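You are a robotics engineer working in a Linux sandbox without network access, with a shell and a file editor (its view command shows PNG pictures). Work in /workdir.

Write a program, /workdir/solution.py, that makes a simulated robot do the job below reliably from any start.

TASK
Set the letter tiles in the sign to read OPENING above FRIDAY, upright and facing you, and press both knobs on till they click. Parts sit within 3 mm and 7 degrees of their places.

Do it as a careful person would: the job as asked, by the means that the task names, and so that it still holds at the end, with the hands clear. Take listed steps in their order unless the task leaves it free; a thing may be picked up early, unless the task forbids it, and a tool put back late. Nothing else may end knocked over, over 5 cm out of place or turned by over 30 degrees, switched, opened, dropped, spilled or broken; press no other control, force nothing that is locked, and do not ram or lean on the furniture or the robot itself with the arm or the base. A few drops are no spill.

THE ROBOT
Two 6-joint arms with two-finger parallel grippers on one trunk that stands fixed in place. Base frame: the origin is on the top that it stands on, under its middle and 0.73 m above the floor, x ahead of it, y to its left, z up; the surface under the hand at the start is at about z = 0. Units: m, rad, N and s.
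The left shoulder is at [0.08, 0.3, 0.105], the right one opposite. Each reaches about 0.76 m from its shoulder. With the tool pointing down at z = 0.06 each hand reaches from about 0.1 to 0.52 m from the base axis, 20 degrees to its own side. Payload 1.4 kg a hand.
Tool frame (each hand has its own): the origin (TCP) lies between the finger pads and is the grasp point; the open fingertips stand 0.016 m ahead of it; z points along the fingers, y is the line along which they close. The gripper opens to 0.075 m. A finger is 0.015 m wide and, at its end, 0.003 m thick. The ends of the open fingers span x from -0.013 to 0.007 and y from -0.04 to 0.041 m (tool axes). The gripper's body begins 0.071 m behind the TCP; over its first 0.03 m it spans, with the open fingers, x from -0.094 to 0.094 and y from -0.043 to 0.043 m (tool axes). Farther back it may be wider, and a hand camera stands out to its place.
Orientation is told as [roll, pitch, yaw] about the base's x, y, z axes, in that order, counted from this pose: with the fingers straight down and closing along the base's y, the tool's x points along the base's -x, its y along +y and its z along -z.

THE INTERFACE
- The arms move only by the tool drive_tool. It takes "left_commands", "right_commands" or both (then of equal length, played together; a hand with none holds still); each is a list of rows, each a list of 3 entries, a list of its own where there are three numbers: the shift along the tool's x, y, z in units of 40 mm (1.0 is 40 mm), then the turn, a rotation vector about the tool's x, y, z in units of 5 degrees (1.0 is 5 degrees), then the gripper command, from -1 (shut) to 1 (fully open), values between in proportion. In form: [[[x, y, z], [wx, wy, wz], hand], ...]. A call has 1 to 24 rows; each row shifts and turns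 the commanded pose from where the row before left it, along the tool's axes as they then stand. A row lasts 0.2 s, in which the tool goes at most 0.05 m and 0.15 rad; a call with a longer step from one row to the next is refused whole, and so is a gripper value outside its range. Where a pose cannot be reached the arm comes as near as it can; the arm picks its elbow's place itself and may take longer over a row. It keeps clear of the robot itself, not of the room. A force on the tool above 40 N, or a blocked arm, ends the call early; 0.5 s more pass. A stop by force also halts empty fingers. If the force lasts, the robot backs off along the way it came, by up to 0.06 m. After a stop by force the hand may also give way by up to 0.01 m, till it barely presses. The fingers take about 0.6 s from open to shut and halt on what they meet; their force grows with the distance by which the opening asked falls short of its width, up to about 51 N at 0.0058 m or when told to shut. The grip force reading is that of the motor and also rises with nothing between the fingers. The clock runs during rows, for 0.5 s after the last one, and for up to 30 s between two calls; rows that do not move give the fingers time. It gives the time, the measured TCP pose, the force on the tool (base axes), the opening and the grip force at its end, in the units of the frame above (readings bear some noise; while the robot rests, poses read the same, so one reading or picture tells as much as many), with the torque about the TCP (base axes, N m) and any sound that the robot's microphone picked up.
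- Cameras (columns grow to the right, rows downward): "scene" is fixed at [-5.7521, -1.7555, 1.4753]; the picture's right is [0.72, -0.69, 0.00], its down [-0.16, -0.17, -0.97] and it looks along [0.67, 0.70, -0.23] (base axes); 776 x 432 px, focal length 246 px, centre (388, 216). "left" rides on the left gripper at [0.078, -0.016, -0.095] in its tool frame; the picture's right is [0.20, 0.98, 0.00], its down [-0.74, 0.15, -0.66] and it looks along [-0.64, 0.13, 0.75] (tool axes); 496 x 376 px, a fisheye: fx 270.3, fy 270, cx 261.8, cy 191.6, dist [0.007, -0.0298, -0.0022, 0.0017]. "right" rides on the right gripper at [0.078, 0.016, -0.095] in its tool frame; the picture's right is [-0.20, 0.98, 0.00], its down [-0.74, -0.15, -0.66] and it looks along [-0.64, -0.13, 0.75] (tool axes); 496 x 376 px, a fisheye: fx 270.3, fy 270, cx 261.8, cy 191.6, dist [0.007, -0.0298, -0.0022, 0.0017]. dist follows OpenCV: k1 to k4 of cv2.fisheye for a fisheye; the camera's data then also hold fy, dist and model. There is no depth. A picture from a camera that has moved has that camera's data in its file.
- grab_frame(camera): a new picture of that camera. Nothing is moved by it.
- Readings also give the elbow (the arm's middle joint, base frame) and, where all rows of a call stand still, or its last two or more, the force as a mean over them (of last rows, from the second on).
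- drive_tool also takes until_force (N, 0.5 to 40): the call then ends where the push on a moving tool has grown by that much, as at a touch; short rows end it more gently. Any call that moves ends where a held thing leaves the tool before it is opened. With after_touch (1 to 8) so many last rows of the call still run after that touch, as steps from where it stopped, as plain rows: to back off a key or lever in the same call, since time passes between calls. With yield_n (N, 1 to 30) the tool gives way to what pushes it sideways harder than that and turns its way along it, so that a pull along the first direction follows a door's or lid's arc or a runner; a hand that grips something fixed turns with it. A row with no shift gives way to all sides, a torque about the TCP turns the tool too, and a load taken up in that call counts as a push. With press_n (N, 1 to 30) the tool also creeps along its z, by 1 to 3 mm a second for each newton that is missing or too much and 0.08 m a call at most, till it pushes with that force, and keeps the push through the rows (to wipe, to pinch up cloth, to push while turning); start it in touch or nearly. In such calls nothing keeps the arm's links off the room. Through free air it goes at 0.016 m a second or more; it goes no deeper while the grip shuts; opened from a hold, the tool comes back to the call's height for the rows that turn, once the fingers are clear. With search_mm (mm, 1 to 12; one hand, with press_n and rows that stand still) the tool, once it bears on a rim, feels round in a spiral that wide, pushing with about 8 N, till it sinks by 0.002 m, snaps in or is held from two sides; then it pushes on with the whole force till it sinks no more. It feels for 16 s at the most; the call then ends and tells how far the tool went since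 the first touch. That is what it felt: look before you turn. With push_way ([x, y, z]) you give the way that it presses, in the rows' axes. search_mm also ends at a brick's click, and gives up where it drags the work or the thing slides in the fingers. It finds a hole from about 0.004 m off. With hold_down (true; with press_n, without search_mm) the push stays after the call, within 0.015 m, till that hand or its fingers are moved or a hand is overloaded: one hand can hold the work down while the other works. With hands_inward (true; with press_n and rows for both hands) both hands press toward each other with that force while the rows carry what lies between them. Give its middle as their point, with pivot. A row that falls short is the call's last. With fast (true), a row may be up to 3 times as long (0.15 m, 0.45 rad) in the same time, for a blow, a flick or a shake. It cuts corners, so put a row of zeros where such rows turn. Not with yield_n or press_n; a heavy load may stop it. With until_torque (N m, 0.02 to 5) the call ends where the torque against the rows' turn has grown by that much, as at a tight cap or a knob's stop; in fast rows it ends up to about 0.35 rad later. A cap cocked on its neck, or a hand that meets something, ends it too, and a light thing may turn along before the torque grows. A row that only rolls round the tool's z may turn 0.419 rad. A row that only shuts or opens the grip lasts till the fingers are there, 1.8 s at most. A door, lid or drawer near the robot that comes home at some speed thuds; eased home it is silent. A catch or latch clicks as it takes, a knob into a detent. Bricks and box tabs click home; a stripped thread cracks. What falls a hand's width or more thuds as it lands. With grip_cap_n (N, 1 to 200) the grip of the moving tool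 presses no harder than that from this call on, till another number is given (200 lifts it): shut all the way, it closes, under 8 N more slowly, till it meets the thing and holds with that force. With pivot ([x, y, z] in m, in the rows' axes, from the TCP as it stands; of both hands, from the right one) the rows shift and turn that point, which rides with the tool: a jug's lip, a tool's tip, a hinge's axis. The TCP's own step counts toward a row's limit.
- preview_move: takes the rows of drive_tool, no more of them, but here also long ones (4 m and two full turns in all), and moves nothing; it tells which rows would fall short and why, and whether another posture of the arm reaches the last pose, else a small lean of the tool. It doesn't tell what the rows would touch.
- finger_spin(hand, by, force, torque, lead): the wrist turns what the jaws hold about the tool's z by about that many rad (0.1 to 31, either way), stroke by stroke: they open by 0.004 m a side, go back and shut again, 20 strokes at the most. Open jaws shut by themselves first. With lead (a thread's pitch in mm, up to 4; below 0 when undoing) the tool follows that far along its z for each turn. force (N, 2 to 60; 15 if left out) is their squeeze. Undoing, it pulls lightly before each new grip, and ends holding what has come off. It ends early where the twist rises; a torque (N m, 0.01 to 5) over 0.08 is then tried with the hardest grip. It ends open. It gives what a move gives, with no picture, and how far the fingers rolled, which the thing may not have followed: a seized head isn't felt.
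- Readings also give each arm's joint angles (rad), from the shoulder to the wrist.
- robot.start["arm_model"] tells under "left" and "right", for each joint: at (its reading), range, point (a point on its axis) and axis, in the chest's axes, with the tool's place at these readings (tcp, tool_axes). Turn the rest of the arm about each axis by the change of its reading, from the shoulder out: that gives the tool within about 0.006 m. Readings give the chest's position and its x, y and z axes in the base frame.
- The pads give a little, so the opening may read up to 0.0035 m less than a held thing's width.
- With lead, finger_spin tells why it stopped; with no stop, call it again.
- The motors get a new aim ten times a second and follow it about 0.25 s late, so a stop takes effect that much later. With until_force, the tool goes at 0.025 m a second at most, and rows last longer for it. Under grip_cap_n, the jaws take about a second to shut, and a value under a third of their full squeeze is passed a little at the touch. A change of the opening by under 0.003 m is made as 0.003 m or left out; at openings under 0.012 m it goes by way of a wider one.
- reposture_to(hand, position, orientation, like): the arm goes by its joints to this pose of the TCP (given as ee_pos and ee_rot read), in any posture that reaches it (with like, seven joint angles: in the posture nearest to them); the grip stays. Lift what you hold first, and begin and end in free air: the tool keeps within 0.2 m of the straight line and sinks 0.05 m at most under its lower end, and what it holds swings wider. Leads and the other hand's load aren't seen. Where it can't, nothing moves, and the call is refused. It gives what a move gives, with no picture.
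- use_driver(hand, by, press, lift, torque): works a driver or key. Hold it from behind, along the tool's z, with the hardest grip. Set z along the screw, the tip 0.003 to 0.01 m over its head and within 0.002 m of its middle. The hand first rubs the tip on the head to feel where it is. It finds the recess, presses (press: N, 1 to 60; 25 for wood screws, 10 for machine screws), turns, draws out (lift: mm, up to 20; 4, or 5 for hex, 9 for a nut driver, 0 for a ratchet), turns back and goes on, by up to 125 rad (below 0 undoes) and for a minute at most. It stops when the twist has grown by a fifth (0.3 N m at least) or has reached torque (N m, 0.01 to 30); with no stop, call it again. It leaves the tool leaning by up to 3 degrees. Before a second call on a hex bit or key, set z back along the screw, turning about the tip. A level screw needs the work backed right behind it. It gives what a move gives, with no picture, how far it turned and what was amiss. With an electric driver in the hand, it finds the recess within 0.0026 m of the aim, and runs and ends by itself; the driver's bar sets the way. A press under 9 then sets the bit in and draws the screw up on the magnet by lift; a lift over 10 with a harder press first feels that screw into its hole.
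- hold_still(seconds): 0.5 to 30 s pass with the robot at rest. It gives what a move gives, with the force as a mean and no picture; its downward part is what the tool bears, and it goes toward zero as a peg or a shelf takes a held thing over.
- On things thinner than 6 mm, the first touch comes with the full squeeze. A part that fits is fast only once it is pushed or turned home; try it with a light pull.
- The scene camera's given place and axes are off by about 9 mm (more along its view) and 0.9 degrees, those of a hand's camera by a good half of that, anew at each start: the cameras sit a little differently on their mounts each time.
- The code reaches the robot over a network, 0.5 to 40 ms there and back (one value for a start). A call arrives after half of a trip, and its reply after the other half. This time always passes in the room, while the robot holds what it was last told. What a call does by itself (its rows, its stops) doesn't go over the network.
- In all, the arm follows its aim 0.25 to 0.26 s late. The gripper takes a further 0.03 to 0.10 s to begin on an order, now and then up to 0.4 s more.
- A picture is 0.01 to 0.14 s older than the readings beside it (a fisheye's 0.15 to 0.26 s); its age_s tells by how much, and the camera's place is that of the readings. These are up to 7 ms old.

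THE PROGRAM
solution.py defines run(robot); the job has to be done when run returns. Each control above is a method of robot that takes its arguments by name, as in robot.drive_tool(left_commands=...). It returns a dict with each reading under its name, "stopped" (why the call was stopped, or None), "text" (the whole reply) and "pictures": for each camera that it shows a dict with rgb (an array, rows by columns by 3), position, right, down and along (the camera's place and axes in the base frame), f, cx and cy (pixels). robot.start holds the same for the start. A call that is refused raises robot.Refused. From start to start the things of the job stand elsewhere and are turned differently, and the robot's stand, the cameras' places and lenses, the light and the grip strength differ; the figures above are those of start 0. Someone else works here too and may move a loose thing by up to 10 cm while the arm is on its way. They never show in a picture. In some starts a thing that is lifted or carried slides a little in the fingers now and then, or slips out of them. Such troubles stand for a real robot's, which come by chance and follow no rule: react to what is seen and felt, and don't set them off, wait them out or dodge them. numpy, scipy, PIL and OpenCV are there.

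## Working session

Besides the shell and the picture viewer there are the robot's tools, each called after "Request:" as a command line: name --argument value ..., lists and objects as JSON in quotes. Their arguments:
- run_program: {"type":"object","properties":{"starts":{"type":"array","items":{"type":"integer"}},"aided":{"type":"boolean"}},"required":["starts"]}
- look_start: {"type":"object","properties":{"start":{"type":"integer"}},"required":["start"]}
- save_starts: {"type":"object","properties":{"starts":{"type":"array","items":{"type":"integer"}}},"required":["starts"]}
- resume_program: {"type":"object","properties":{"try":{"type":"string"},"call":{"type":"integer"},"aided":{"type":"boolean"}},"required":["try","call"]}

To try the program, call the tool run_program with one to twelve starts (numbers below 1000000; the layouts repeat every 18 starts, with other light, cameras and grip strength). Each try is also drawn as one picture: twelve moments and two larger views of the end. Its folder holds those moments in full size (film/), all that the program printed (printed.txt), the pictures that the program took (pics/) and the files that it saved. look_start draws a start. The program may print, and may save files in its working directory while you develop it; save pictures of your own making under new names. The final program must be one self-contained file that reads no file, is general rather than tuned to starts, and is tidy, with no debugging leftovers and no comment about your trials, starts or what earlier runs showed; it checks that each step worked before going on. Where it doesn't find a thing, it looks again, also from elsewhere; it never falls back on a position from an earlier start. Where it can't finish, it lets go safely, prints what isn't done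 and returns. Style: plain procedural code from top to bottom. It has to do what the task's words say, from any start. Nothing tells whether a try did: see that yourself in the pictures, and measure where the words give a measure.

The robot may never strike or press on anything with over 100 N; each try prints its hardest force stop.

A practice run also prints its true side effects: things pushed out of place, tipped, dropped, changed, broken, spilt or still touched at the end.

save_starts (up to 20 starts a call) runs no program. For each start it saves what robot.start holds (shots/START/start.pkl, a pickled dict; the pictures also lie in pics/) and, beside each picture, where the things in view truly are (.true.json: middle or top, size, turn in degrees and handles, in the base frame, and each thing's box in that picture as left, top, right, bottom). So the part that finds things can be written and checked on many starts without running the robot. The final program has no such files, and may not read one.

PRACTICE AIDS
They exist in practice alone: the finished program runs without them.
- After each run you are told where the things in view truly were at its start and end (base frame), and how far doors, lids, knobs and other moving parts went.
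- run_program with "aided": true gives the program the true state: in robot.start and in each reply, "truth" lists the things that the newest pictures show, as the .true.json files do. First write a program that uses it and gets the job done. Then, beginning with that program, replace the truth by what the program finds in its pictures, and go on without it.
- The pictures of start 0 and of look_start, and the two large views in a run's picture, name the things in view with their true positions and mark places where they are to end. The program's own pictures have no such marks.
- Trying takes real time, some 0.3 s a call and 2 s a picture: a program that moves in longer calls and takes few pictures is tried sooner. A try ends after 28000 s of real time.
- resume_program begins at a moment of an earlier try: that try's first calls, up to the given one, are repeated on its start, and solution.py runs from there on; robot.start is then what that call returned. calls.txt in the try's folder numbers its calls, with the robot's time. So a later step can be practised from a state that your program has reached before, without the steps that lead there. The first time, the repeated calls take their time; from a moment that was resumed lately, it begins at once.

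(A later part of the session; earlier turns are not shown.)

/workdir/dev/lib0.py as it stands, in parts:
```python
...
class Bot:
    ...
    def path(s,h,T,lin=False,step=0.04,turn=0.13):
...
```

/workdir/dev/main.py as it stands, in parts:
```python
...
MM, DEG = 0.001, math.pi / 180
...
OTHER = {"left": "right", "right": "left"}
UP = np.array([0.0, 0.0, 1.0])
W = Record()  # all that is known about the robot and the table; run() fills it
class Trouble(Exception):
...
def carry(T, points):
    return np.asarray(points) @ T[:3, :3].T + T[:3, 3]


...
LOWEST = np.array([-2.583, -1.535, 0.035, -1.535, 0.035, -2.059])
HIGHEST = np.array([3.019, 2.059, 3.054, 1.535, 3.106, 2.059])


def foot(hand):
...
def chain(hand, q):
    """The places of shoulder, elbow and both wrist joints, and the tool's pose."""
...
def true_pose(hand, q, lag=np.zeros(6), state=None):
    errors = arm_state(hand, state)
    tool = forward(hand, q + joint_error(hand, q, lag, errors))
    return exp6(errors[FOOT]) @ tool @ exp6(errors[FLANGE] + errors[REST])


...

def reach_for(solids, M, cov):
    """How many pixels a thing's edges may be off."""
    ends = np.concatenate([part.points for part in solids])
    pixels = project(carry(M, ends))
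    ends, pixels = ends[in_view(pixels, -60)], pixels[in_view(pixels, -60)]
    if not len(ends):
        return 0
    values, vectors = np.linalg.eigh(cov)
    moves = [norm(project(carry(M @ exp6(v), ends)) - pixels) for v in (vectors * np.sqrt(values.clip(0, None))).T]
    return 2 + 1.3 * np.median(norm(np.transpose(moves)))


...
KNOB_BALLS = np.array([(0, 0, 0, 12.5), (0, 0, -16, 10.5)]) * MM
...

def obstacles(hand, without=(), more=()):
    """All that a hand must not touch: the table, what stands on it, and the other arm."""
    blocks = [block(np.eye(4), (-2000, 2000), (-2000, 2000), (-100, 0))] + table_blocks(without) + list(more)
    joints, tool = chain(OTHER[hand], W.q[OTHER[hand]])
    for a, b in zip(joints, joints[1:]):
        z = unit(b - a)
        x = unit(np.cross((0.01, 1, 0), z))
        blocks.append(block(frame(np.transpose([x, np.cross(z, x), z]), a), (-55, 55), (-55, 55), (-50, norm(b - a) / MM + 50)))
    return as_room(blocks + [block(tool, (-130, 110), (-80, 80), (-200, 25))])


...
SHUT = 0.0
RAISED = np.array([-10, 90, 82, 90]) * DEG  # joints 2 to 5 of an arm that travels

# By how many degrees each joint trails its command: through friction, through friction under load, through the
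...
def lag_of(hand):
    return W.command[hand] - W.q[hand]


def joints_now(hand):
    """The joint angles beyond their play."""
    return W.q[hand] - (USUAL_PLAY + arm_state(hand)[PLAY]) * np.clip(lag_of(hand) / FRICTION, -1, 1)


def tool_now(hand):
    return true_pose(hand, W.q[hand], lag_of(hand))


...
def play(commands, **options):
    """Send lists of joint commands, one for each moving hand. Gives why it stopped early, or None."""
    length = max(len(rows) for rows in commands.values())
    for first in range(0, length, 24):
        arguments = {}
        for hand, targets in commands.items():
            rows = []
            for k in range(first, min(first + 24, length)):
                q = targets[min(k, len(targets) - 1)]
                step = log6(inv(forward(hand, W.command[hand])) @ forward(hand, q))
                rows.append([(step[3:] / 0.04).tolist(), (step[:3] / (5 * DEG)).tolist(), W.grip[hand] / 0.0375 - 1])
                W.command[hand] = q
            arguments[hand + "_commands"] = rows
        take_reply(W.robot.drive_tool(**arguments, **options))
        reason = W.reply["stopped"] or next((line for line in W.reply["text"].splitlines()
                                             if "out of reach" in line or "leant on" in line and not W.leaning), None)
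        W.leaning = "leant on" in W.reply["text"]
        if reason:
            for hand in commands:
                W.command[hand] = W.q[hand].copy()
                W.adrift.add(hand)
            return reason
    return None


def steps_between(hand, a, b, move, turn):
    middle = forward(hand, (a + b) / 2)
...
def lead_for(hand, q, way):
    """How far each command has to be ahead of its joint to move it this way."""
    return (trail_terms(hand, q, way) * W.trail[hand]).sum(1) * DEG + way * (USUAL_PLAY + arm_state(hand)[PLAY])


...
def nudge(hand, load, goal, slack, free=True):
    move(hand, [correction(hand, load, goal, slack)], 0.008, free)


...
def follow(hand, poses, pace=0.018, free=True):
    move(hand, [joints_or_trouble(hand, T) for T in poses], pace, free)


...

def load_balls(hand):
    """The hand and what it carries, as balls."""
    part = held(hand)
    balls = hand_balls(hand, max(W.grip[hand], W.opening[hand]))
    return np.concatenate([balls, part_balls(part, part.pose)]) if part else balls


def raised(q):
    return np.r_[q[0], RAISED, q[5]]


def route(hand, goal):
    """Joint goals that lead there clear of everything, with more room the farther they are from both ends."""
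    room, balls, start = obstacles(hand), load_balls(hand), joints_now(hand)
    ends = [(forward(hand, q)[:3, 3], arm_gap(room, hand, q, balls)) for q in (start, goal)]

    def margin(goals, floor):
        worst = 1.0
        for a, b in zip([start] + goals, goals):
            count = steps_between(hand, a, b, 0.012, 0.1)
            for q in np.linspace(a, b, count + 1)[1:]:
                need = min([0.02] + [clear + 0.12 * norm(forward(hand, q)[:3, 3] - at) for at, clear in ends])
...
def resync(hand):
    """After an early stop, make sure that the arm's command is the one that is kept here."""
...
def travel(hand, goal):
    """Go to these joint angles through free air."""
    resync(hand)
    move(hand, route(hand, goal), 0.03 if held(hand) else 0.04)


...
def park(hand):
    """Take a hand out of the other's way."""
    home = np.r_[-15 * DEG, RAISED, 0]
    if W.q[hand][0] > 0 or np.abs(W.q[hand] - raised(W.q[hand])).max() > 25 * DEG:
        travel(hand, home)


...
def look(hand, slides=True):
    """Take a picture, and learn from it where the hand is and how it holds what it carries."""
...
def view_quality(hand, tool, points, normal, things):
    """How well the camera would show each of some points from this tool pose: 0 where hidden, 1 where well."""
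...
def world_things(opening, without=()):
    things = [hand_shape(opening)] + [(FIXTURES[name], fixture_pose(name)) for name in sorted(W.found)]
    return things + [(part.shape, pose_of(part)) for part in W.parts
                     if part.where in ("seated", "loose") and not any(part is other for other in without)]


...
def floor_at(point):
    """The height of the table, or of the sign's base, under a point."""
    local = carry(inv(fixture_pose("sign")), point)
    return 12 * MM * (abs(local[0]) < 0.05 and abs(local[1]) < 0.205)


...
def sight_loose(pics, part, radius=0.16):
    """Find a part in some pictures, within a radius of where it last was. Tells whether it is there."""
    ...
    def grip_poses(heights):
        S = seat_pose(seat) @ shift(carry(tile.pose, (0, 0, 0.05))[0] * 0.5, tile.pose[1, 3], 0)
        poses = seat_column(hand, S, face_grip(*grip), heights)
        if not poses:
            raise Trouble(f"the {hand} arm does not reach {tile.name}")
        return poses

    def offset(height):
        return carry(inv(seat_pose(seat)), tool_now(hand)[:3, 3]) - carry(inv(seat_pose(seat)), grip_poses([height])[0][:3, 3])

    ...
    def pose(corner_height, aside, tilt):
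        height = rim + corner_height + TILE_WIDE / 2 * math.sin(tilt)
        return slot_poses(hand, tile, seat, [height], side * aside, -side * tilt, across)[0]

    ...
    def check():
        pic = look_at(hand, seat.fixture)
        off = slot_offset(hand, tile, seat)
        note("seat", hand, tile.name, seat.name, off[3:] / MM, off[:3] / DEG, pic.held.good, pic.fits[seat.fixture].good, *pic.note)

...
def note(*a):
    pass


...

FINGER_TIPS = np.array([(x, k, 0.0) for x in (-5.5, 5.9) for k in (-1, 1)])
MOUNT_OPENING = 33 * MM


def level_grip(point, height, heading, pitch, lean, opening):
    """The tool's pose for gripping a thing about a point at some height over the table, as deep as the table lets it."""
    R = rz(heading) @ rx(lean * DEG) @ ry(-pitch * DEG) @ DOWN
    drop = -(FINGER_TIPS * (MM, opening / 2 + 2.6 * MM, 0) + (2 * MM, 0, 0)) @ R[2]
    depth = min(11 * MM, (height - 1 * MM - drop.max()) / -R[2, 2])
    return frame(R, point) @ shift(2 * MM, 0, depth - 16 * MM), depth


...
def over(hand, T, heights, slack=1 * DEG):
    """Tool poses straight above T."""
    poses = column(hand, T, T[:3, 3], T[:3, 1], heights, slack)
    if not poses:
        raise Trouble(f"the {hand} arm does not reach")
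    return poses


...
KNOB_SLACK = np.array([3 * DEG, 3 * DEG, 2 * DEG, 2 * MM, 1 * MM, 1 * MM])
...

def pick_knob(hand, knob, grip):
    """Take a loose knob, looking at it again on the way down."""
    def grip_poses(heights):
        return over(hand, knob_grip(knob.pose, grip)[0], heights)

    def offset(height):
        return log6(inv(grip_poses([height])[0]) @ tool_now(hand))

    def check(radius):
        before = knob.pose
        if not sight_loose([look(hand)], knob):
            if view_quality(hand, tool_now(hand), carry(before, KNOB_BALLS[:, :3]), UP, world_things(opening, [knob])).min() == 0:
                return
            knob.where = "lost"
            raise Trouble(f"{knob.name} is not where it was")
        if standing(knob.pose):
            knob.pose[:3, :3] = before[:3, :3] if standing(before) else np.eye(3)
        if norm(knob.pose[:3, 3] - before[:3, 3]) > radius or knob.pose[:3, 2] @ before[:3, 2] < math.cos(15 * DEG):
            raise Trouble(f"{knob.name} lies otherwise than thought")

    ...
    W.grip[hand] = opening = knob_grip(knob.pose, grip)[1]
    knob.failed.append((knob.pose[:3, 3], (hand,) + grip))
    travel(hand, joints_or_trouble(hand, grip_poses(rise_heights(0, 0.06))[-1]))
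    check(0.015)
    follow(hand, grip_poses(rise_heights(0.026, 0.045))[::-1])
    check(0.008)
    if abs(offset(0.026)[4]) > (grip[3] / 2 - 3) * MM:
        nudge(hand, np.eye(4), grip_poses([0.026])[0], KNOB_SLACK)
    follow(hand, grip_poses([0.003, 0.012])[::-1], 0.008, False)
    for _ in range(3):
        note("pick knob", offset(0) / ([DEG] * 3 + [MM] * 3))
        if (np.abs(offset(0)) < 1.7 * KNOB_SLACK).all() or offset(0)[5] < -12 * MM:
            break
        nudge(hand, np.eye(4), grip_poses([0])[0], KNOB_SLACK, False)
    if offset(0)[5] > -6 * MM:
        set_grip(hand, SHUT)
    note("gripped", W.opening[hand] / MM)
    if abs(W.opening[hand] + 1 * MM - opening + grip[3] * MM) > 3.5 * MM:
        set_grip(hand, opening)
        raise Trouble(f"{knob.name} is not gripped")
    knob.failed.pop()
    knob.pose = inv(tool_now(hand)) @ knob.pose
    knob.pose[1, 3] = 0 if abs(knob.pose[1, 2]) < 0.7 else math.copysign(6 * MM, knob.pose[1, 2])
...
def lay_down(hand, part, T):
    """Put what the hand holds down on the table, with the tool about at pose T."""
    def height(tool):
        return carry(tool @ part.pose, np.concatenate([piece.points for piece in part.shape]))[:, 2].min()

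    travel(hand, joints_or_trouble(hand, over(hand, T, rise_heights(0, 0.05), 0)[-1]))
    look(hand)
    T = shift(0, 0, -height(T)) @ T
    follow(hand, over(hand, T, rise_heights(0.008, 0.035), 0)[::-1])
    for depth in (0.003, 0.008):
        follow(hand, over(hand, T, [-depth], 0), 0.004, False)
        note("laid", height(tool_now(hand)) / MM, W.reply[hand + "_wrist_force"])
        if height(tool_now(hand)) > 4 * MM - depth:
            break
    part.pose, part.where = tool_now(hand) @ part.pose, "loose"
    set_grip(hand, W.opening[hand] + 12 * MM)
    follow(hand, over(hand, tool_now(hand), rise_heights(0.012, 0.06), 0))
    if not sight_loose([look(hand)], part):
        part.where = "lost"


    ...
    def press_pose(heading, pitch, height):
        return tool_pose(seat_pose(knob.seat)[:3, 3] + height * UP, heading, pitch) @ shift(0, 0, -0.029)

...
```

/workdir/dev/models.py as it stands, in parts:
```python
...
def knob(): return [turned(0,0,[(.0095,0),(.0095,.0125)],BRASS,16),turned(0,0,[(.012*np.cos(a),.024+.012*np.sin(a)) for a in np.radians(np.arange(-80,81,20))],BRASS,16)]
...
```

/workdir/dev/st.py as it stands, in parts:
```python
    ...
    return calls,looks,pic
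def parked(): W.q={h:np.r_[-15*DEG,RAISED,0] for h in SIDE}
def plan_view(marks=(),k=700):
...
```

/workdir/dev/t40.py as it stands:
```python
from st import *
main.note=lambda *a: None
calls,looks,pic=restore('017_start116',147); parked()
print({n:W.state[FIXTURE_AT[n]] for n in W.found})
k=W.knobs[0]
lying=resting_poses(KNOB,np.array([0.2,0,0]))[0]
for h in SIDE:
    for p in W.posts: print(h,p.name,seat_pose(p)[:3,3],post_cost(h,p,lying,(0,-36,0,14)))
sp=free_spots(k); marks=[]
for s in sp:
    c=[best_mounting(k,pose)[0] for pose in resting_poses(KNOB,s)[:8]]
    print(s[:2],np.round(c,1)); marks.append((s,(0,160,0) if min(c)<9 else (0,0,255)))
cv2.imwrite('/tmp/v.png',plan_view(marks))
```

```bash
cd /workdir; cp -r src src_bak_017; python3 - <<'EOF'
import re
def sub(f,a,b):
    s=open(f).read(); assert s.count(a)==1,(f,a,s.count(a)); open(f,'w').write(s.replace(a,b))
sub('src/p6_room.py','''def obstacles(hand, without=(), more=()):
    """All that a hand must not touch: the table, what stands on it, and the other arm."""
''','''def obstacles(hand, without=(), more=(), other=HOME):
    """All that a hand must not touch: the table, what stands on it, and the other arm at these joint angles."""
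''')
sub('src/p6_room.py','chain(OTHER[hand], W.q[OTHER[hand]])','chain(OTHER[hand], other)')
sub('src/p1_base.py','''HIGHEST = np.array([3.019, 2.059, 3.054, 1.535, 3.106, 2.059])
''','''HIGHEST = np.array([3.019, 2.059, 3.054, 1.535, 3.106, 2.059])
HOME = np.array([-30, -10, 90, 82, 90, 0]) * DEG  # raised and swung outward
''')
sub('src/p7_move.py','''RAISED = np.array([-10, 90, 82, 90]) * DEG  # joints 2 to 5 of an arm that travels
''','')
sub('src/p7_move.py','np.r_[q[0], RAISED, q[5]]','np.r_[q[0], HOME[1:5], q[5]]')
sub('src/p7_move.py','room, balls, start = obstacles(hand), load_balls(hand), joints_now(hand)','room, balls, start = obstacles(hand, other=W.q[OTHER[hand]]), load_balls(hand), joints_now(hand)')
sub('src/p7_move.py','''    home = np.r_[-15 * DEG, RAISED, 0]
    if W.q[hand][0] > 0 or np.abs(W.q[hand] - raised(W.q[hand])).max() > 25 * DEG:
        travel(hand, home)
''','''    if np.abs(W.q[hand] - HOME).max() > 10 * DEG:
        travel(hand, HOME)
''')
sub('src/p7_move.py','''def load_balls(hand):''','''def ease(hand):
    """Stop pushing on what the hand touches."""
    play({hand: [W.q[hand] + lead_for(hand, W.q[hand], np.zeros(6))] * 2})


def load_balls(hand):''')
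sub('src/p4_filter.py','''# ---------------------------------------------------------------- XXX''' if False else '''def reach_for(solids, M, cov):''','''def learn_height(hand, points, floor):
    """The lowest of these points of the tool rests on a floor: let the filter learn from it, if that is believable."""
    def height(state):
        return carry(true_pose(hand, W.q[hand], lag_of(hand), state), points)[:, 2].min() - floor

    error = height(W.state)
    if abs(error) < 10 * MM:
        J = np.array([height(W.state + 1e-5 * axis) - error for axis in np.eye(len(W.state))]) / 1e-5
        gain = W.cov @ J / (J @ W.cov @ J + (0.8 * MM) ** 2)
        W.state, W.cov = W.state - gain * error, W.cov - np.outer(gain, J @ W.cov)
    note("touched", error / MM)


def reach_for(solids, M, cov):''')
sub('src/p9k_knobs.py','''def pick_knob(hand, knob, grip):''','''def touch_down(hand, T):
    """Lower the tool to about pose T, till it or its load rests on something. Tells whether it does."""
    for depth in np.array([1, 5, 9]) * MM:
        follow(hand, over(hand, T, [-depth], 0), 0.005, False)
        note("  down", depth / MM, (tool_now(hand)[2, 3] - T[2, 3]) / MM, W.reply[hand + "_wrist_force"])
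        if W.reply[hand + "_wrist_force"][2] > 4 or tool_now(hand)[2, 3] - T[2, 3] + depth > 5 * MM:
            return True
    return False


def pick_knob(hand, knob, grip):''')
sub('src/p9k_knobs.py','''    def check(radius):
        before = knob.pose
        if not sight_loose([look(hand)], knob):
            if view_quality(hand, tool_now(hand), carry(before, KNOB_BALLS[:, :3]), UP, world_things(opening, [knob])).min() == 0:
                return
''','''    def check(radius, needed=True):
        before = knob.pose
        if not sight_loose([look(hand)], knob, 0.16 if needed else 0.03):
            quality = view_quality(hand, tool_now(hand), carry(before, KNOB_BALLS[:, :3]), UP, world_things(opening, [knob]))
            if not needed or quality.min() == 0:
                return
''')
sub('src/p9k_knobs.py','''    follow(hand, grip_poses([0.003, 0.012])[::-1], 0.008, False)
    for _ in range(3):
        note("pick knob", offset(0) / ([DEG] * 3 + [MM] * 3))
        if (np.abs(offset(0)) < 1.7 * KNOB_SLACK).all() or offset(0)[5] < -12 * MM:
            break
        nudge(hand, np.eye(4), grip_poses([0])[0], KNOB_SLACK, False)
''','''    follow(hand, grip_poses([0.006, 0.015])[::-1], 0.008, False)
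    if W.reply[hand + "_wrist_force"][2] > 4 or touch_down(hand, grip_poses([0])[0]):
        learn_height(hand, finger_tips(opening), floor_at(knob.pose[:3, 3]))
    check(0.015, False)
    for _ in range(3):
        note("pick knob", offset(0) / ([DEG] * 3 + [MM] * 3))
        if (np.abs(offset(0)) < 1.7 * KNOB_SLACK).all() or offset(0)[5] < -9 * MM:
            break
        nudge(hand, np.eye(4), grip_poses([0])[0], KNOB_SLACK, False)
''')
sub('src/p9k_knobs.py','''FINGER_TIPS = np.array([(x, k, 0.0) for x in (-5.5, 5.9) for k in (-1, 1)])
MOUNT_OPENING = 33 * MM

''','''MOUNT_OPENING = 33 * MM


def finger_tips(opening):
    return np.array([(x, k * (opening / MM / 2 + 2.6), 16) for x in (-5.5, 5.9) for k in (-1, 1)]) * MM

''')
sub('src/p9k_knobs.py','''    drop = -(FINGER_TIPS * (MM, opening / 2 + 2.6 * MM, 0) + (2 * MM, 0, 0)) @ R[2]''','''    drop = -(finger_tips(opening) + (2 * MM, 0, -16 * MM)) @ R[2]''')
sub('src/p9k_knobs.py','''    for depth in (0.003, 0.008):
        follow(hand, over(hand, T, [-depth], 0), 0.004, False)
        note("laid", height(tool_now(hand)) / MM, W.reply[hand + "_wrist_force"])
        if height(tool_now(hand)) > 4 * MM - depth:
            break
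''','''    touch_down(hand, T)
    ease(hand)
''')
sub('src/p9k_knobs.py','''        W.adrift.add(hand)
        resync(hand)
        if knob.clicked:
            return
        follow(hand, [press_pose(*way, 0.025)])
''','''        W.adrift.add(hand)
        resync(hand)
        follow(hand, [press_pose(*way, height) for height in (0.012, 0.03)])
        if knob.clicked:
            return
''')
EOF
grep -n "RAISED" src/*.py dev/st.py; sed -i 's/np.r_\[-15\*DEG,RAISED,0\]/HOME.copy()/' dev/st.py dev/t24.py; python3 dev/build.py; python3 -m pyflakes dev/main.py 2>&1 | head; cat > solution.py <<'EOF'
import sys; sys.path.insert(0,'/workdir/dev')
import harness
def run(robot): harness.run(robot)
EOF
cd dev; python3 t40.py | head -8
```

```text
dev/st.py:13:def parked(): W.q={h:np.r_[-15*DEG,RAISED,0] for h in SIDE}
python3.13: No module named pyflakes
{'left': array([ 0.221,  0.099, -0.534]), 'sign': array([ 0.309, -0.197,  0.001]), 'drawing': array([ 0.535,  0.152, -0.156]), 'right': array([ 0.29 , -0.543, -0.2  ]), 'carton': array([ 0.649, -0.598,  0.107])}
left the left post [ 0.339 -0.005  0.128] 0.11827769528486226
left the right post [ 0.339 -0.389  0.128] inf
right the left post [ 0.339 -0.005  0.128] 0.017361901723892393
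right the right post [ 0.339 -0.389  0.128] 0.006413475725875313
[0.175 0.5  ] [0.1 inf 0.4 0.1 0.1 inf inf 0.1]
[0.275 0.375] [inf 0.4 0.1 0.1 inf inf 0.1 0.1]
[0.25  0.425] [0.4 inf 0.1 0.1 inf inf 0.1 0.1]
```

Request:
run_program --starts '[126,127,128,129,130,131,132,133,134,135,136,138]' --aided true

```text
start 126: the program ran to its end; ended at 917 s after 606 calls; force stops 0; side effects: none; picture: runs/018_start126/film.png
truly, at the start (base frame, m): letter d tile middle [0.288, 0.147, 0.073], turned -115.0 degrees; letter y tile middle [0.438, -0.493, 0.073], turned -117.0 degrees; letter p tile middle [0.413, -0.541, 0.073], turned -117.0 degrees; letter i tile middle [0.364, -0.638, 0.073], turned -117.0 degrees; letter e tile middle [0.351, -0.509, 0.045], turned -117.0 degrees; letter f tile middle [0.326, -0.558, 0.045], turned -117.0 degrees; letter n tile middle [0.302, -0.606, 0.045], turned -117.0 degrees; sign knob middle [0.464, 0.139, 0.012], turned -102.0 degrees; sign knob middle [0.225, -0.204, 0.012], turned -161.0 degrees; tile holder middle [0.221, 0.089, 0.026], turned -115.0 degrees; tile holder middle [0.37, -0.549, 0.026], turned -117.0 degrees; sign drawing middle [0.642, 0.112, 0.133], turned -87.0 degrees; letter s tile middle [0.389, -0.589, 0.073], turned -117.0 degrees; letter carton middle [0.65, -0.6, 0.04], turned -84.0 degrees
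truly, at the end (base frame, m): letter d tile middle [0.28, -0.222, 0.048], turned -90.0 degrees; letter n tile middle [0.34, -0.2, 0.089], turned -90.0 degrees; letter a tile middle [0.28, -0.274, 0.045], turned -91.0 degrees; letter i tile middle [0.34, -0.251, 0.089], turned -90.0 degrees; letter g tile middle [0.34, -0.35, 0.089], turned -90.0 degrees; letter o tile middle [0.34, -0.051, 0.089], turned -90.0 degrees; letter y tile middle [0.28, -0.327, 0.046], turned -90.0 degrees; letter p tile middle [0.34, -0.1, 0.089], turned -90.0 degrees; letter i tile middle [0.28, -0.174, 0.045], turned -90.0 degrees; letter e tile middle [0.34, -0.151, 0.089], turned -90.0 degrees; letter f tile middle [0.28, -0.075, 0.045], turned -90.0 degrees; letter n tile middle [0.34, -0.299, 0.089], turned -90.0 degrees; sign knob middle [0.34, -0.392, 0.123], turned 58.0 degrees; sign knob middle [0.34, -0.008, 0.123], turned 140.0 degrees; letter s tile middle [0.391, -0.591, 0.073], turned -117.0 degrees; tile holder middle [0.372, -0.551, 0.026], turned -117.0 degrees
The sign is set and both knobs have clicked.
calls 606 real 1638 cpu 103

start 127: the program ran to its end; ended at 858 s after 549 calls; force stops 0; side effects: none; picture: runs/018_start127/film.png
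truly, at the start (base frame, m): letter n tile middle [0.434, 0.341, 0.073], turned -124.0 degrees; letter a tile middle [0.409, 0.294, 0.073], turned -124.0 degrees; letter i tile middle [0.379, 0.249, 0.073], turned -124.0 degrees; letter r tile middle [0.411, 0.422, 0.045], turned -124.0 degrees; letter g tile middle [0.381, 0.377, 0.045], turned -124.0 degrees; letter o tile middle [0.351, 0.333, 0.045], turned -124.0 degrees; letter y tile middle [0.509, -0.243, 0.073], turned -117.0 degrees; letter p tile middle [0.485, -0.291, 0.073], turned -117.0 degrees; letter i tile middle [0.437, -0.388, 0.073], turned -117.0 degrees; letter e tile middle [0.423, -0.26, 0.045], turned -117.0 degrees; letter f tile middle [0.398, -0.308, 0.045], turned -117.0 degrees; letter n tile middle [0.374, -0.357, 0.045], turned -117.0 degrees; sign knob middle [0.427, 0.009, 0.012], turned -77.0 degrees; sign knob middle [0.237, -0.364, 0.012], turned -68.0 degrees; letter s tile middle [0.461, -0.34, 0.073], turned -117.0 degrees; tile holder middle [0.395, 0.336, 0.026], turned -124.0 degrees
truly, at the end (base frame, m): letter d tile middle [0.28, -0.026, 0.045], turned -91.0 degrees; letter n tile middle [0.34, 0.0, 0.089], turned -91.0 degrees; letter a tile middle [0.28, -0.075, 0.045], turned -90.0 degrees; letter i tile middle [0.28, 0.025, 0.045], turned -90.0 degrees; letter r tile middle [0.28, 0.076, 0.045], turned -90.0 degrees; letter g tile middle [0.34, -0.15, 0.089], turned -91.0 degrees; letter o tile middle [0.34, 0.15, 0.089], turned -90.0 degrees; letter y tile middle [0.28, -0.126, 0.045], turned -90.0 degrees; letter p tile middle [0.34, 0.1, 0.089], turned -89.0 degrees; letter i tile middle [0.34, -0.05, 0.089], turned -90.0 degrees; letter e tile middle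 [0.34, 0.049, 0.089], turned -90.0 degrees; letter f tile middle [0.28, 0.124, 0.045], turned -90.0 degrees; letter n tile middle [0.34, -0.101, 0.089], turned -90.0 degrees; sign knob middle [0.34, 0.192, 0.123], turned 58.0 degrees; sign knob middle [0.34, -0.192, 0.123], turned 122.0 degrees; letter s tile middle [0.462, -0.34, 0.073], turned -117.0 degrees
The sign is set and both knobs have clicked.
calls 549 real 1532 cpu 94

start 128: the program ran to its end; ended at 777 s after 511 calls; force stops 0; side effects: none; picture: runs/018_start128/film.png
truly, at the start (base frame, m): letter d tile middle [0.301, 0.33, 0.073], turned -93.0 degrees; letter n tile middle [0.296, 0.275, 0.073], turned -95.0 degrees; letter a tile middle [0.292, 0.221, 0.073], turned -95.0 degrees; letter i tile middle [0.287, 0.168, 0.073], turned -95.0 degrees; letter r tile middle [0.23, 0.335, 0.045], turned -95.0 degrees; letter g tile middle [0.226, 0.281, 0.045], turned -95.0 degrees; letter o tile middle [0.222, 0.227, 0.045], turned -95.0 degrees; letter y tile middle [0.28, -0.401, 0.073], turned -80.0 degrees; letter p tile middle [0.289, -0.454, 0.073], turned -80.0 degrees; letter i tile middle [0.307, -0.56, 0.073], turned -80.0 degrees; letter e tile middle [0.22, -0.466, 0.045], turned -80.0 degrees; letter f tile middle [0.229, -0.519, 0.045], turned -80.0 degrees; letter n tile middle [0.238, -0.572, 0.045], turned -80.0 degrees; sign knob middle [0.334, 0.43, 0.012], turned -45.0 degrees; sign knob middle [0.461, -0.396, 0.012], turned 41.0 degrees; letter s tile middle [0.298, -0.507, 0.073], turned -80.0 degrees
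truly, at the end (base frame, m): letter d tile middle [0.28, -0.126, 0.045], turned -90.0 degrees; letter n tile middle [0.34, -0.1, 0.089], turned -90.0 degrees; letter a tile middle [0.28, -0.175, 0.045], turned -90.0 degrees; letter i tile middle [0.28, -0.076, 0.045], turned -90.0 degrees; letter r tile middle [0.28, -0.026, 0.045], turned -90.0 degrees; letter g tile middle [0.34, -0.25, 0.089], turned -90.0 degrees; letter o tile middle [0.34, 0.05, 0.089], turned -90.0 degrees; letter y tile middle [0.28, -0.225, 0.045], turned -90.0 degrees; letter p tile middle [0.34, 0.0, 0.089], turned -90.0 degrees; letter i tile middle [0.34, -0.15, 0.089], turned -90.0 degrees; letter e tile middle [0.34, -0.05, 0.089], turned -90.0 degrees; letter f tile middle [0.28, 0.024, 0.045], turned -90.0 degrees; letter n tile middle [0.34, -0.199, 0.089], turned -90.0 degrees; sign knob middle [0.34, 0.092, 0.123], turned 52.0 degrees; sign knob middle [0.34, -0.292, 0.123], turned 130.0 degrees; letter s tile middle [0.3, -0.507, 0.073], turned -81.0 degrees
The sign is set and both knobs have clicked.
calls 511 real 1409 cpu 86

start 129: the program ran to its end; ended at 907 s after 565 calls; force stops 0; side effects: none; picture: runs/018_start129/film.png
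truly, at the start (base frame, m): letter d tile middle [0.291, 0.331, 0.073], turned -98.0 degrees; letter n tile middle [0.283, 0.277, 0.073], turned -98.0 degrees; letter a tile middle [0.275, 0.224, 0.073], turned -98.0 degrees; letter i tile middle [0.267, 0.17, 0.073], turned -98.0 degrees; letter r tile middle [0.222, 0.341, 0.045], turned -98.0 degrees; letter g tile middle [0.214, 0.288, 0.045], turned -98.0 degrees; letter o tile middle [0.206, 0.234, 0.045], turned -98.0 degrees; letter y tile middle [0.373, -0.424, 0.073], turned -117.0 degrees; letter p tile middle [0.349, -0.472, 0.073], turned -117.0 degrees; letter i tile middle [0.301, -0.569, 0.073], turned -117.0 degrees; letter e tile middle [0.286, -0.441, 0.045], turned -117.0 degrees; letter f tile middle [0.262, -0.489, 0.045], turned -117.0 degrees; letter n tile middle [0.238, -0.538, 0.045], turned -117.0 degrees; sign knob middle [0.44, 0.229, 0.012], turned -144.0 degrees; sign knob middle [0.443, -0.408, 0.012], turned -93.0 degrees; letter s tile middle [0.325, -0.521, 0.073], turned -117.0 degrees
truly, at the end (base frame, m): letter d tile middle [0.28, -0.126, 0.045], turned -89.0 degrees; letter n tile middle [0.34, -0.1, 0.089], turned -90.0 degrees; letter a tile middle [0.28, -0.175, 0.045], turned -90.0 degrees; letter i tile middle [0.28, -0.076, 0.045], turned -90.0 degrees; letter r tile middle [0.28, -0.026, 0.045], turned -90.0 degrees; letter g tile middle [0.34, -0.249, 0.089], turned -90.0 degrees; letter o tile middle [0.34, 0.05, 0.089], turned -90.0 degrees; letter y tile middle [0.28, -0.226, 0.045], turned -90.0 degrees; letter p tile middle [0.34, -0.001, 0.089], turned -90.0 degrees; letter i tile middle [0.34, -0.15, 0.089], turned -90.0 degrees; letter e tile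 middle [0.34, -0.05, 0.089], turned -90.0 degrees; letter f tile middle [0.28, 0.025, 0.045], turned -90.0 degrees; letter n tile middle [0.34, -0.2, 0.089], turned -90.0 degrees; sign knob middle [0.34, 0.092, 0.123], turned 61.0 degrees; sign knob middle [0.34, -0.292, 0.123], turned 121.0 degrees; letter s tile middle [0.326, -0.521, 0.073], turned -117.0 degrees
The sign is set and both knobs have clicked.
calls 565 real 1593 cpu 109

start 130: the program did not end by itself; ended at 31 s after 36 calls; force stops 0; side effects: none; picture: runs/018_start130/film.png
truly, at the start (base frame, m): letter d tile middle [0.349, 0.382, 0.073], turned -54.0 degrees; letter n tile middle [0.38, 0.338, 0.073], turned -54.0 degrees; letter a tile middle [0.412, 0.294, 0.073], turned -54.0 degrees; letter i tile middle [0.444, 0.25, 0.073], turned -54.0 degrees; letter r tile middle [0.292, 0.341, 0.045], turned -54.0 degrees; letter g tile middle [0.324, 0.297, 0.045], turned -54.0 degrees; letter o tile middle [0.355, 0.253, 0.045], turned -54.0 degrees; letter y tile middle [0.436, -0.403, 0.073], turned -85.0 degrees; letter p tile middle [0.44, -0.457, 0.073], turned -85.0 degrees; letter i tile middle [0.449, -0.564, 0.073], turned -85.0 degrees; letter e tile middle [0.37, -0.463, 0.045], turned -85.0 degrees; letter f tile middle [0.375, -0.516, 0.045], turned -85.0 degrees; letter n tile middle [0.379, -0.57, 0.045], turned -85.0 degrees; sign knob middle [0.212, 0.0, 0.012], turned -75.0 degrees; sign knob middle [0.298, -0.262, 0.024], turned -33.0 degrees; tile holder middle [0.368, 0.295, 0.026], turned -54.0 degrees
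truly, at the end (base frame, m): letter d tile middle [0.349, 0.382, 0.073], turned -54.0 degrees; letter n tile middle [0.38, 0.338, 0.073], turned -54.0 degrees; letter a tile middle [0.412, 0.294, 0.073], turned -54.0 degrees; letter i tile middle [0.444, 0.25, 0.073], turned -54.0 degrees; letter r tile middle [0.292, 0.341, 0.045], turned -54.0 degrees; letter g tile middle [0.324, 0.297, 0.045], turned -54.0 degrees; letter o tile middle [0.355, 0.253, 0.045], turned -54.0 degrees; letter e tile middle [0.37, -0.463, 0.045], turned -85.0 degrees; letter f tile middle [0.375, -0.516, 0.045], turned -85.0 degrees; sign knob middle [0.212, 0.0, 0.012], turned -75.0 degrees; sign knob middle [0.298, -0.262, 0.024], turned -33.0 degrees; tile holder middle [0.368, 0.295, 0.026], turned -54.0 degrees

start 131: the program ran to its end; ended at 1086 s after 679 calls; force stops 0; side effects: none; picture: runs/018_start131/film.png
truly, at the start (base frame, m): letter d tile middle [0.274, 0.311, 0.073], turned -105.0 degrees; letter n tile middle [0.26, 0.259, 0.073], turned -105.0 degrees; letter a tile middle [0.246, 0.207, 0.073], turned -105.0 degrees; letter i tile middle [0.232, 0.155, 0.073], turned -105.0 degrees; letter r tile middle [0.207, 0.329, 0.045], turned -105.0 degrees; letter g tile middle [0.193, 0.277, 0.045], turned -105.0 degrees; letter o tile middle [0.178, 0.225, 0.045], turned -105.0 degrees; letter y tile middle [0.324, -0.368, 0.073], turned -76.0 degrees; letter p tile middle [0.332, -0.421, 0.073], turned -76.0 degrees; letter i tile middle [0.364, -0.525, 0.073], turned -76.0 degrees; letter e tile middle [0.27, -0.437, 0.045], turned -76.0 degrees; letter f tile middle [0.283, -0.49, 0.045], turned -76.0 degrees; letter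 n tile middle [0.296, -0.542, 0.045], turned -76.0 degrees; sign knob middle [0.223, -0.024, 0.012], turned -122.0 degrees; sign knob middle [0.375, -0.611, 0.012], turned -100.0 degrees; tile holder middle [0.219, 0.242, 0.026], turned -105.0 degrees
truly, at the end (base frame, m): letter d tile middle [0.28, -0.126, 0.045], turned -90.0 degrees; letter n tile middle [0.34, -0.1, 0.089], turned -90.0 degrees; letter a tile middle [0.28, -0.176, 0.045], turned -90.0 degrees; letter i tile middle [0.28, -0.076, 0.045], turned -90.0 degrees; letter r tile middle [0.28, -0.025, 0.045], turned -90.0 degrees; letter g tile middle [0.34, -0.25, 0.089], turned -90.0 degrees; letter o tile middle [0.34, 0.049, 0.089], turned -90.0 degrees; letter y tile middle [0.28, -0.225, 0.045], turned -91.0 degrees; letter p tile middle [0.34, -0.001, 0.089], turned -90.0 degrees; letter i tile middle [0.34, -0.15, 0.089], turned -90.0 degrees; letter e tile middle [0.34, -0.051, 0.089], turned -90.0 degrees; letter f tile middle [0.28, 0.025, 0.045], turned -90.0 degrees; letter n tile middle [0.34, -0.2, 0.089], turned -90.0 degrees; sign knob middle [0.34, 0.092, 0.123], turned 50.0 degrees; sign knob middle [0.34, -0.292, 0.123], turned 132.0 degrees; letter s tile middle [0.352, -0.473, 0.073], turned -77.0 degrees
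The sign is set and both knobs have clicked.
calls 679 real 1855 cpu 132

start 132: the program did not end by itself; ended at 31 s after 36 calls; force stops 0; side effects: none; picture: runs/018_start132/film.png
truly, at the start (base frame, m): letter d tile middle [0.291, 0.66, 0.073], turned -94.0 degrees; letter n tile middle [0.287, 0.606, 0.073], turned -94.0 degrees; letter a tile middle [0.283, 0.552, 0.073], turned -94.0 degrees; letter i tile middle [0.279, 0.498, 0.073], turned -94.0 degrees; letter r tile middle [0.221, 0.665, 0.045], turned -94.0 degrees; letter g tile middle [0.217, 0.611, 0.045], turned -94.0 degrees; letter o tile middle [0.213, 0.557, 0.045], turned -94.0 degrees; letter y tile middle [0.481, -0.127, 0.073], turned -125.0 degrees; letter p tile middle [0.45, -0.171, 0.073], turned -125.0 degrees; letter i tile middle [0.387, -0.259, 0.073], turned -125.0 degrees; letter e tile middle [0.392, -0.131, 0.045], turned -125.0 degrees; letter f tile middle [0.361, -0.175, 0.045], turned -125.0 degrees; letter n tile middle [0.33, -0.219, 0.045], turned -125.0 degrees; sign knob middle [0.414, 0.401, 0.012], turned 21.0 degrees; sign knob middle [0.417, 0.173, 0.012], turned 41.0 degrees; letter s tile middle [0.418, -0.215, 0.073], turned -125.0 degrees
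truly, at the end (base frame, m): letter d tile middle [0.291, 0.66, 0.073], turned -94.0 degrees; letter n tile middle [0.287, 0.606, 0.073], turned -94.0 degrees; letter a tile middle [0.283, 0.552, 0.073], turned -94.0 degrees; letter i tile middle [0.279, 0.498, 0.073], turned -94.0 degrees; letter r tile middle [0.221, 0.665, 0.045], turned -94.0 degrees; letter g tile middle [0.217, 0.611, 0.045], turned -94.0 degrees; letter o tile middle [0.213, 0.557, 0.045], turned -94.0 degrees; letter y tile middle [0.481, -0.127, 0.073], turned -125.0 degrees; letter p tile middle [0.45, -0.171, 0.073], turned -125.0 degrees; letter i tile middle [0.387, -0.259, 0.073], turned -125.0 degrees; letter e tile middle [0.392, -0.131, 0.045], turned -125.0 degrees; letter f tile middle [0.361, -0.175, 0.045], turned -125.0 degrees; letter n tile middle [0.33, -0.219, 0.045], turned -125.0 degrees; sign knob middle [0.414, 0.401, 0.012], turned 21.0 degrees; sign knob middle [0.417, 0.173, 0.012], turned 41.0 degrees; tile holder middle [0.25, 0.582, 0.026], turned -94.0 degrees

start 133: the program ran to its end; ended at 1286 s after 851 calls; force stops 0; side effects: none; picture: runs/018_start133/film.png
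truly, at the start (base frame, m): letter d tile middle [0.439, 0.353, 0.073], turned -87.0 degrees; letter n tile middle [0.441, 0.299, 0.073], turned -87.0 degrees; letter a tile middle [0.444, 0.247, 0.073], turned -87.0 degrees; letter i tile middle [0.446, 0.192, 0.073], turned -87.0 degrees; letter r tile middle [0.369, 0.35, 0.045], turned -87.0 degrees; letter g tile middle [0.371, 0.296, 0.045], turned -87.0 degrees; letter o tile middle [0.374, 0.242, 0.045], turned -87.0 degrees; letter y tile middle [0.287, -0.417, 0.073], turned -93.0 degrees; letter p tile middle [0.285, -0.471, 0.073], turned -93.0 degrees; letter i tile middle [0.28, -0.579, 0.073], turned -93.0 degrees; letter e tile middle [0.215, -0.468, 0.045], turned -93.0 degrees; letter f tile middle [0.213, -0.522, 0.045], turned -93.0 degrees; letter n tile middle [0.21, -0.576, 0.045], turned -93.0 degrees; sign knob middle [0.332, 0.143, 0.012], turned 147.0 degrees; sign knob middle [0.401, -0.241, 0.012], turned -25.0 degrees; tile holder middle [0.408, 0.271, 0.026], turned -87.0 degrees
truly, at the end (base frame, m): letter d tile middle [0.28, -0.124, 0.045], turned -89.0 degrees; letter n tile middle [0.34, -0.101, 0.089], turned -90.0 degrees; letter a tile middle [0.28, -0.175, 0.045], turned -90.0 degrees; letter i tile middle [0.28, -0.076, 0.045], turned -90.0 degrees; letter r tile middle [0.28, -0.025, 0.045], turned -90.0 degrees; letter g tile middle [0.34, -0.25, 0.089], turned -90.0 degrees; letter o tile middle [0.34, 0.05, 0.089], turned -90.0 degrees; letter y tile middle [0.28, -0.224, 0.045], turned -90.0 degrees; letter p tile middle [0.34, -0.001, 0.089], turned -90.0 degrees; letter i tile middle [0.34, -0.151, 0.089], turned -90.0 degrees; letter e tile middle [0.34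, -0.051, 0.089], turned -90.0 degrees; letter f tile middle [0.28, 0.025, 0.045], turned -90.0 degrees; letter n tile middle [0.34, -0.2, 0.089], turned -90.0 degrees; sign knob middle [0.34, -0.292, 0.123], turned 128.0 degrees; sign knob middle [0.34, 0.092, 0.123], turned 149.0 degrees; letter s tile middle [0.283, -0.525, 0.073], turned -93.0 degrees
The sign is set and both knobs have clicked.
calls 851 real 2138 cpu 147

start 134: the program ran to its end; ended at 996 s after 574 calls; force stops 0; side effects: none; picture: runs/018_start134/film.png
truly, at the start (base frame, m): letter d tile middle [0.295, 0.146, 0.073], turned -120.0 degrees; letter n tile middle [0.267, 0.099, 0.073], turned -120.0 degrees; letter a tile middle [0.24, 0.053, 0.073], turned -120.0 degrees; letter i tile middle [0.213, 0.006, 0.073], turned -120.0 degrees; letter r tile middle [0.234, 0.181, 0.045], turned -120.0 degrees; letter g tile middle [0.207, 0.135, 0.045], turned -120.0 degrees; letter o tile middle [0.18, 0.088, 0.045], turned -120.0 degrees; letter y tile middle [0.342, -0.473, 0.073], turned -101.0 degrees; letter p tile middle [0.332, -0.526, 0.073], turned -101.0 degrees; letter i tile middle [0.31, -0.631, 0.073], turned -101.0 degrees; letter e tile middle [0.263, -0.512, 0.045], turned -101.0 degrees; letter f tile middle [0.252, -0.565, 0.045], turned -101.0 degrees; letter n tile middle [0.242, -0.618, 0.045], turned -101.0 degrees; sign knob middle [0.338, 0.294, 0.012], turned -133.0 degrees; sign drawing middle [0.542, 0.146, 0.133], turned -97.0 degrees; tile holder middle [0.223, 0.094, 0.026], turned -120.0 degrees
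truly, at the end (base frame, m): letter d tile middle [0.28, -0.225, 0.045], turned -90.0 degrees; letter n tile middle [0.34, -0.201, 0.089], turned -90.0 degrees; letter a tile middle [0.28, -0.274, 0.045], turned -90.0 degrees; letter i tile middle [0.28, -0.175, 0.045], turned -90.0 degrees; letter r tile middle [0.28, -0.125, 0.045], turned -90.0 degrees; letter g tile middle [0.34, -0.35, 0.089], turned -90.0 degrees; letter o tile middle [0.34, -0.051, 0.089], turned -90.0 degrees; letter y tile middle [0.28, -0.325, 0.045], turned -91.0 degrees; letter p tile middle [0.34, -0.1, 0.089], turned -90.0 degrees; letter i tile middle [0.34, -0.251, 0.089], turned -90.0 degrees; letter e tile middle [0.34, -0.151, 0.089], turned -90.0 degrees; letter f tile middle [0.28, -0.076, 0.045], turned -90.0 degrees; letter n tile middle [0.34, -0.299, 0.089], turned -90.0 degrees; sign knob middle [0.34, -0.008, 0.123], turned 128.0 degrees; sign knob middle [0.34, -0.392, 0.123], turned 31.0 degrees; letter s tile middle [0.322, -0.579, 0.073], turned -102.0 degrees
The sign is set and both knobs have clicked.
calls 574 real 1752 cpu 102

start 135: the program ran to its end; ended at 1028 s after 574 calls; force stops 0; side effects: none; picture: runs/018_start135/film.png
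truly, at the start (base frame, m): letter d tile middle [0.407, 0.202, 0.073], turned -108.0 degrees; letter n tile middle [0.39, 0.151, 0.073], turned -108.0 degrees; letter a tile middle [0.374, 0.099, 0.073], turned -108.0 degrees; letter i tile middle [0.357, 0.048, 0.073], turned -108.0 degrees; letter r tile middle [0.341, 0.224, 0.045], turned -108.0 degrees; letter g tile middle [0.324, 0.172, 0.045], turned -108.0 degrees; letter o tile middle [0.307, 0.121, 0.045], turned -108.0 degrees; letter y tile middle [0.394, -0.501, 0.073], turned -119.0 degrees; letter p tile middle [0.367, -0.548, 0.073], turned -119.0 degrees; letter i tile middle [0.315, -0.642, 0.073], turned -119.0 degrees; letter e tile middle [0.306, -0.514, 0.045], turned -119.0 degrees; letter f tile middle [0.28, -0.561, 0.045], turned -119.0 degrees; letter n tile middle [0.254, -0.608, 0.045], turned -119.0 degrees; sign knob middle [0.224, -0.115, 0.012], turned 44.0 degrees; sign knob middle [0.377, -0.319, 0.012], turned 20.0 degrees; tile holder middle [0.349, 0.136, 0.026], turned -108.0 degrees
truly, at the end (base frame, m): letter d tile middle [0.28, -0.225, 0.045], turned -90.0 degrees; letter n tile middle [0.34, -0.2, 0.089], turned -90.0 degrees; letter a tile middle [0.28, -0.274, 0.045], turned -90.0 degrees; letter i tile middle [0.34, -0.249, 0.089], turned -91.0 degrees; letter r tile middle [0.28, -0.126, 0.045], turned -89.0 degrees; letter g tile middle [0.34, -0.349, 0.089], turned -90.0 degrees; letter o tile middle [0.34, -0.05, 0.089], turned -90.0 degrees; letter y tile middle [0.28, -0.325, 0.045], turned -90.0 degrees; letter p tile middle [0.34, -0.1, 0.089], turned -90.0 degrees; letter i tile middle [0.28, -0.175, 0.045], turned -90.0 degrees; letter e tile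 middle [0.34, -0.15, 0.089], turned -90.0 degrees; letter f tile middle [0.28, -0.074, 0.045], turned -89.0 degrees; letter n tile middle [0.34, -0.3, 0.089], turned -89.0 degrees; sign knob middle [0.34, -0.008, 0.123], turned 47.0 degrees; sign knob middle [0.34, -0.392, 0.123], turned 62.0 degrees; letter s tile middle [0.341, -0.595, 0.073], turned -119.0 degrees
The sign is set and both knobs have clicked.
calls 574 real 1737 cpu 96

start 136: the program ran to its end; ended at 1722 s after 1073 calls; force stops 0; side effects: none; picture: runs/018_start136/film.png
truly, at the start (base frame, m): letter d tile middle [0.318, 0.28, 0.073], turned -127.0 degrees; letter n tile middle [0.285, 0.237, 0.073], turned -127.0 degrees; letter a tile middle [0.253, 0.194, 0.073], turned -127.0 degrees; letter i tile middle [0.22, 0.151, 0.073], turned -127.0 degrees; letter r tile middle [0.262, 0.322, 0.045], turned -127.0 degrees; letter g tile middle [0.23, 0.279, 0.045], turned -127.0 degrees; letter o tile middle [0.197, 0.236, 0.045], turned -127.0 degrees; letter y tile middle [0.261, -0.458, 0.073], turned -70.0 degrees; letter p tile middle [0.279, -0.509, 0.073], turned -70.0 degrees; letter i tile middle [0.316, -0.61, 0.073], turned -70.0 degrees; letter e tile middle [0.214, -0.533, 0.045], turned -70.0 degrees; letter f tile middle [0.232, -0.583, 0.045], turned -70.0 degrees; letter n tile middle [0.25, -0.634, 0.045], turned -70.0 degrees; sign knob middle [0.429, 0.025, 0.012], turned 14.0 degrees; sign knob middle [0.398, -0.255, 0.012], turned 114.0 degrees; tile holder middle [0.241, 0.236, 0.026], turned -127.0 degrees
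truly, at the end (base frame, m): letter d tile middle [0.322, 0.279, 0.073], turned -127.0 degrees; letter a tile middle [0.257, 0.193, 0.073], turned -127.0 degrees; letter i tile middle [0.28, -0.126, 0.045], turned -90.0 degrees; letter r tile middle [0.28, -0.075, 0.045], turned -90.0 degrees; letter g tile middle [0.233, 0.277, 0.045], turned -127.0 degrees; letter o tile middle [0.201, 0.235, 0.045], turned -127.0 degrees; letter y tile middle [0.28, -0.275, 0.045], turned -90.0 degrees; letter p tile middle [0.34, -0.05, 0.089], turned -90.0 degrees; letter i tile middle [0.34, -0.2, 0.089], turned -89.0 degrees; letter e tile middle [0.34, -0.101, 0.089], turned -90.0 degrees; letter f tile middle [0.28, -0.026, 0.045], turned -90.0 degrees; letter n tile middle [0.34, -0.25, 0.089], turned -90.0 degrees; sign knob middle [0.34, -0.342, 0.123], turned 79.0 degrees; sign knob middle [0.34, 0.042, 0.123], turned 152.0 degrees; letter s tile middle [0.298, -0.56, 0.073], turned -70.0 degrees; tile holder middle [0.256, -0.546, 0.026], turned -70.0 degrees
Not done: slot sign 1.1 lacks its O; slot sign 1.4 lacks its N; slot sign 1.7 lacks its G; slot sign 2.4 lacks its D; slot sign 2.5 lacks its A
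calls 1073 real 2743 cpu 169

start 138: the program ran to its end; ended at 948 s after 530 calls; force stops 0; side effects: none; picture: runs/018_start138/film.png
truly, at the start (base frame, m): letter d tile middle [0.381, 0.195, 0.073], turned -111.0 degrees; letter n tile middle [0.362, 0.144, 0.073], turned -111.0 degrees; letter a tile middle [0.342, 0.094, 0.073], turned -111.0 degrees; letter i tile middle [0.323, 0.043, 0.073], turned -111.0 degrees; letter r tile middle [0.316, 0.22, 0.045], turned -111.0 degrees; letter g tile middle [0.296, 0.169, 0.045], turned -111.0 degrees; letter o tile middle [0.277, 0.119, 0.045], turned -111.0 degrees; letter y tile middle [0.214, -0.452, 0.073], turned -88.0 degrees; letter p tile middle [0.216, -0.506, 0.073], turned -88.0 degrees; sign knob middle [0.213, 0.315, 0.012], turned 16.0 degrees; sign knob middle [0.324, -0.438, 0.012], turned 101.0 degrees; sign drawing middle [0.538, 0.148, 0.133], turned -94.0 degrees; tile holder middle [0.319, 0.132, 0.026], turned -111.0 degrees; tile holder middle [0.181, -0.534, 0.026], turned -88.0 degrees; letter carton middle [0.55, -0.6, 0.04], turned -84.0 degrees
truly, at the end (base frame, m): letter d tile middle [0.18, -0.226, 0.045], turned -90.0 degrees; letter n tile middle [0.24, -0.2, 0.089], turned -90.0 degrees; letter a tile middle [0.18, -0.274, 0.045], turned -90.0 degrees; letter i tile middle [0.18, -0.176, 0.045], turned -90.0 degrees; letter r tile middle [0.18, -0.125, 0.045], turned -89.0 degrees; letter g tile middle [0.24, -0.349, 0.089], turned -90.0 degrees; letter o tile middle [0.24, -0.05, 0.089], turned -90.0 degrees; letter y tile middle [0.18, -0.324, 0.045], turned -90.0 degrees; letter p tile middle [0.24, -0.101, 0.089], turned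 -90.0 degrees; letter i tile middle [0.24, -0.251, 0.089], turned -90.0 degrees; letter e tile middle [0.24, -0.151, 0.089], turned -90.0 degrees; letter f tile middle [0.18, -0.075, 0.045], turned -90.0 degrees; letter n tile middle [0.24, -0.299, 0.089], turned -90.0 degrees; sign knob middle [0.24, -0.392, 0.123], turned 25.0 degrees; sign knob middle [0.24, -0.008, 0.123], turned 159.0 degrees; letter s tile middle [0.217, -0.561, 0.073], turned -89.0 degrees
The sign is set and both knobs have clicked.
calls 530 real 1642 cpu 85
```

```bash
cd /workdir; for s in 130 132; do ls -la runs/018_start$s; tail -5 runs/018_start$s/printed.txt; tail -3 runs/018_start$s/log.txt; tail -3 runs/018_start$s/calls.txt | cut -c1-200; done; free -m; dmesg 2>/dev/null | tail -5; cat /sys/fs/cgroup/memory.max /sys/fs/cgroup/memory.events /sys/fs/cgroup/memory.peak 2>/dev/null
```

```text
total 6692
drwxr-xr-x  4 agent agent    4096 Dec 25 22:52 .
drwxr-xr-x 74 agent agent    4096 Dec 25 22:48 ..
-rw-r--r--  1 agent agent 5759576 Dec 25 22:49 calls.pkl
-rw-r--r--  1 agent agent     745 Jan  1  1970 calls.txt
drwxr-xr-x  2 agent agent    4096 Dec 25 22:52 film
-rw-r--r--  1 agent agent 1064873 Jan  1  1970 film.png
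-rw-r--r--  1 agent agent       0 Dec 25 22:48 log.txt
-rw-r--r--  1 agent agent       0 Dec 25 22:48 looks.pkl
drwxr-xr-x  2 agent agent    4096 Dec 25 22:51 pics
-rw-r--r--  1 agent agent       0 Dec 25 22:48 printed.txt
-rw-r--r--  1 agent agent      96 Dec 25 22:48 solution.py
34 30.7 s drive_tool
35 30.7 s grab_frame
36 30.8 s grab_frame
total 7612
drwxr-xr-x  4 agent agent    4096 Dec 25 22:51 .
drwxr-xr-x 74 agent agent    4096 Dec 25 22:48 ..
-rw-r--r--  1 agent agent 6476614 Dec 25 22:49 calls.pkl
-rw-r--r--  1 agent agent     745 Jan  1  1970 calls.txt
drwxr-xr-x  2 agent agent    4096 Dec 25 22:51 film
-rw-r--r--  1 agent agent 1288438 Jan  1  1970 film.png
-rw-r--r--  1 agent agent       0 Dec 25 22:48 log.txt
-rw-r--r--  1 agent agent       0 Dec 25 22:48 looks.pkl
drwxr-xr-x  2 agent agent    4096 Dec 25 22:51 pics
-rw-r--r--  1 agent agent       0 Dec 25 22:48 printed.txt
-rw-r--r--  1 agent agent      96 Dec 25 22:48 solution.py
34 30.9 s drive_tool
35 30.9 s grab_frame
36 31.0 s grab_frame
               total        used        free      shared  buff/cache   available
Mem:            3984         361        3530          13         325        3623
Swap:              0           0           0
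```

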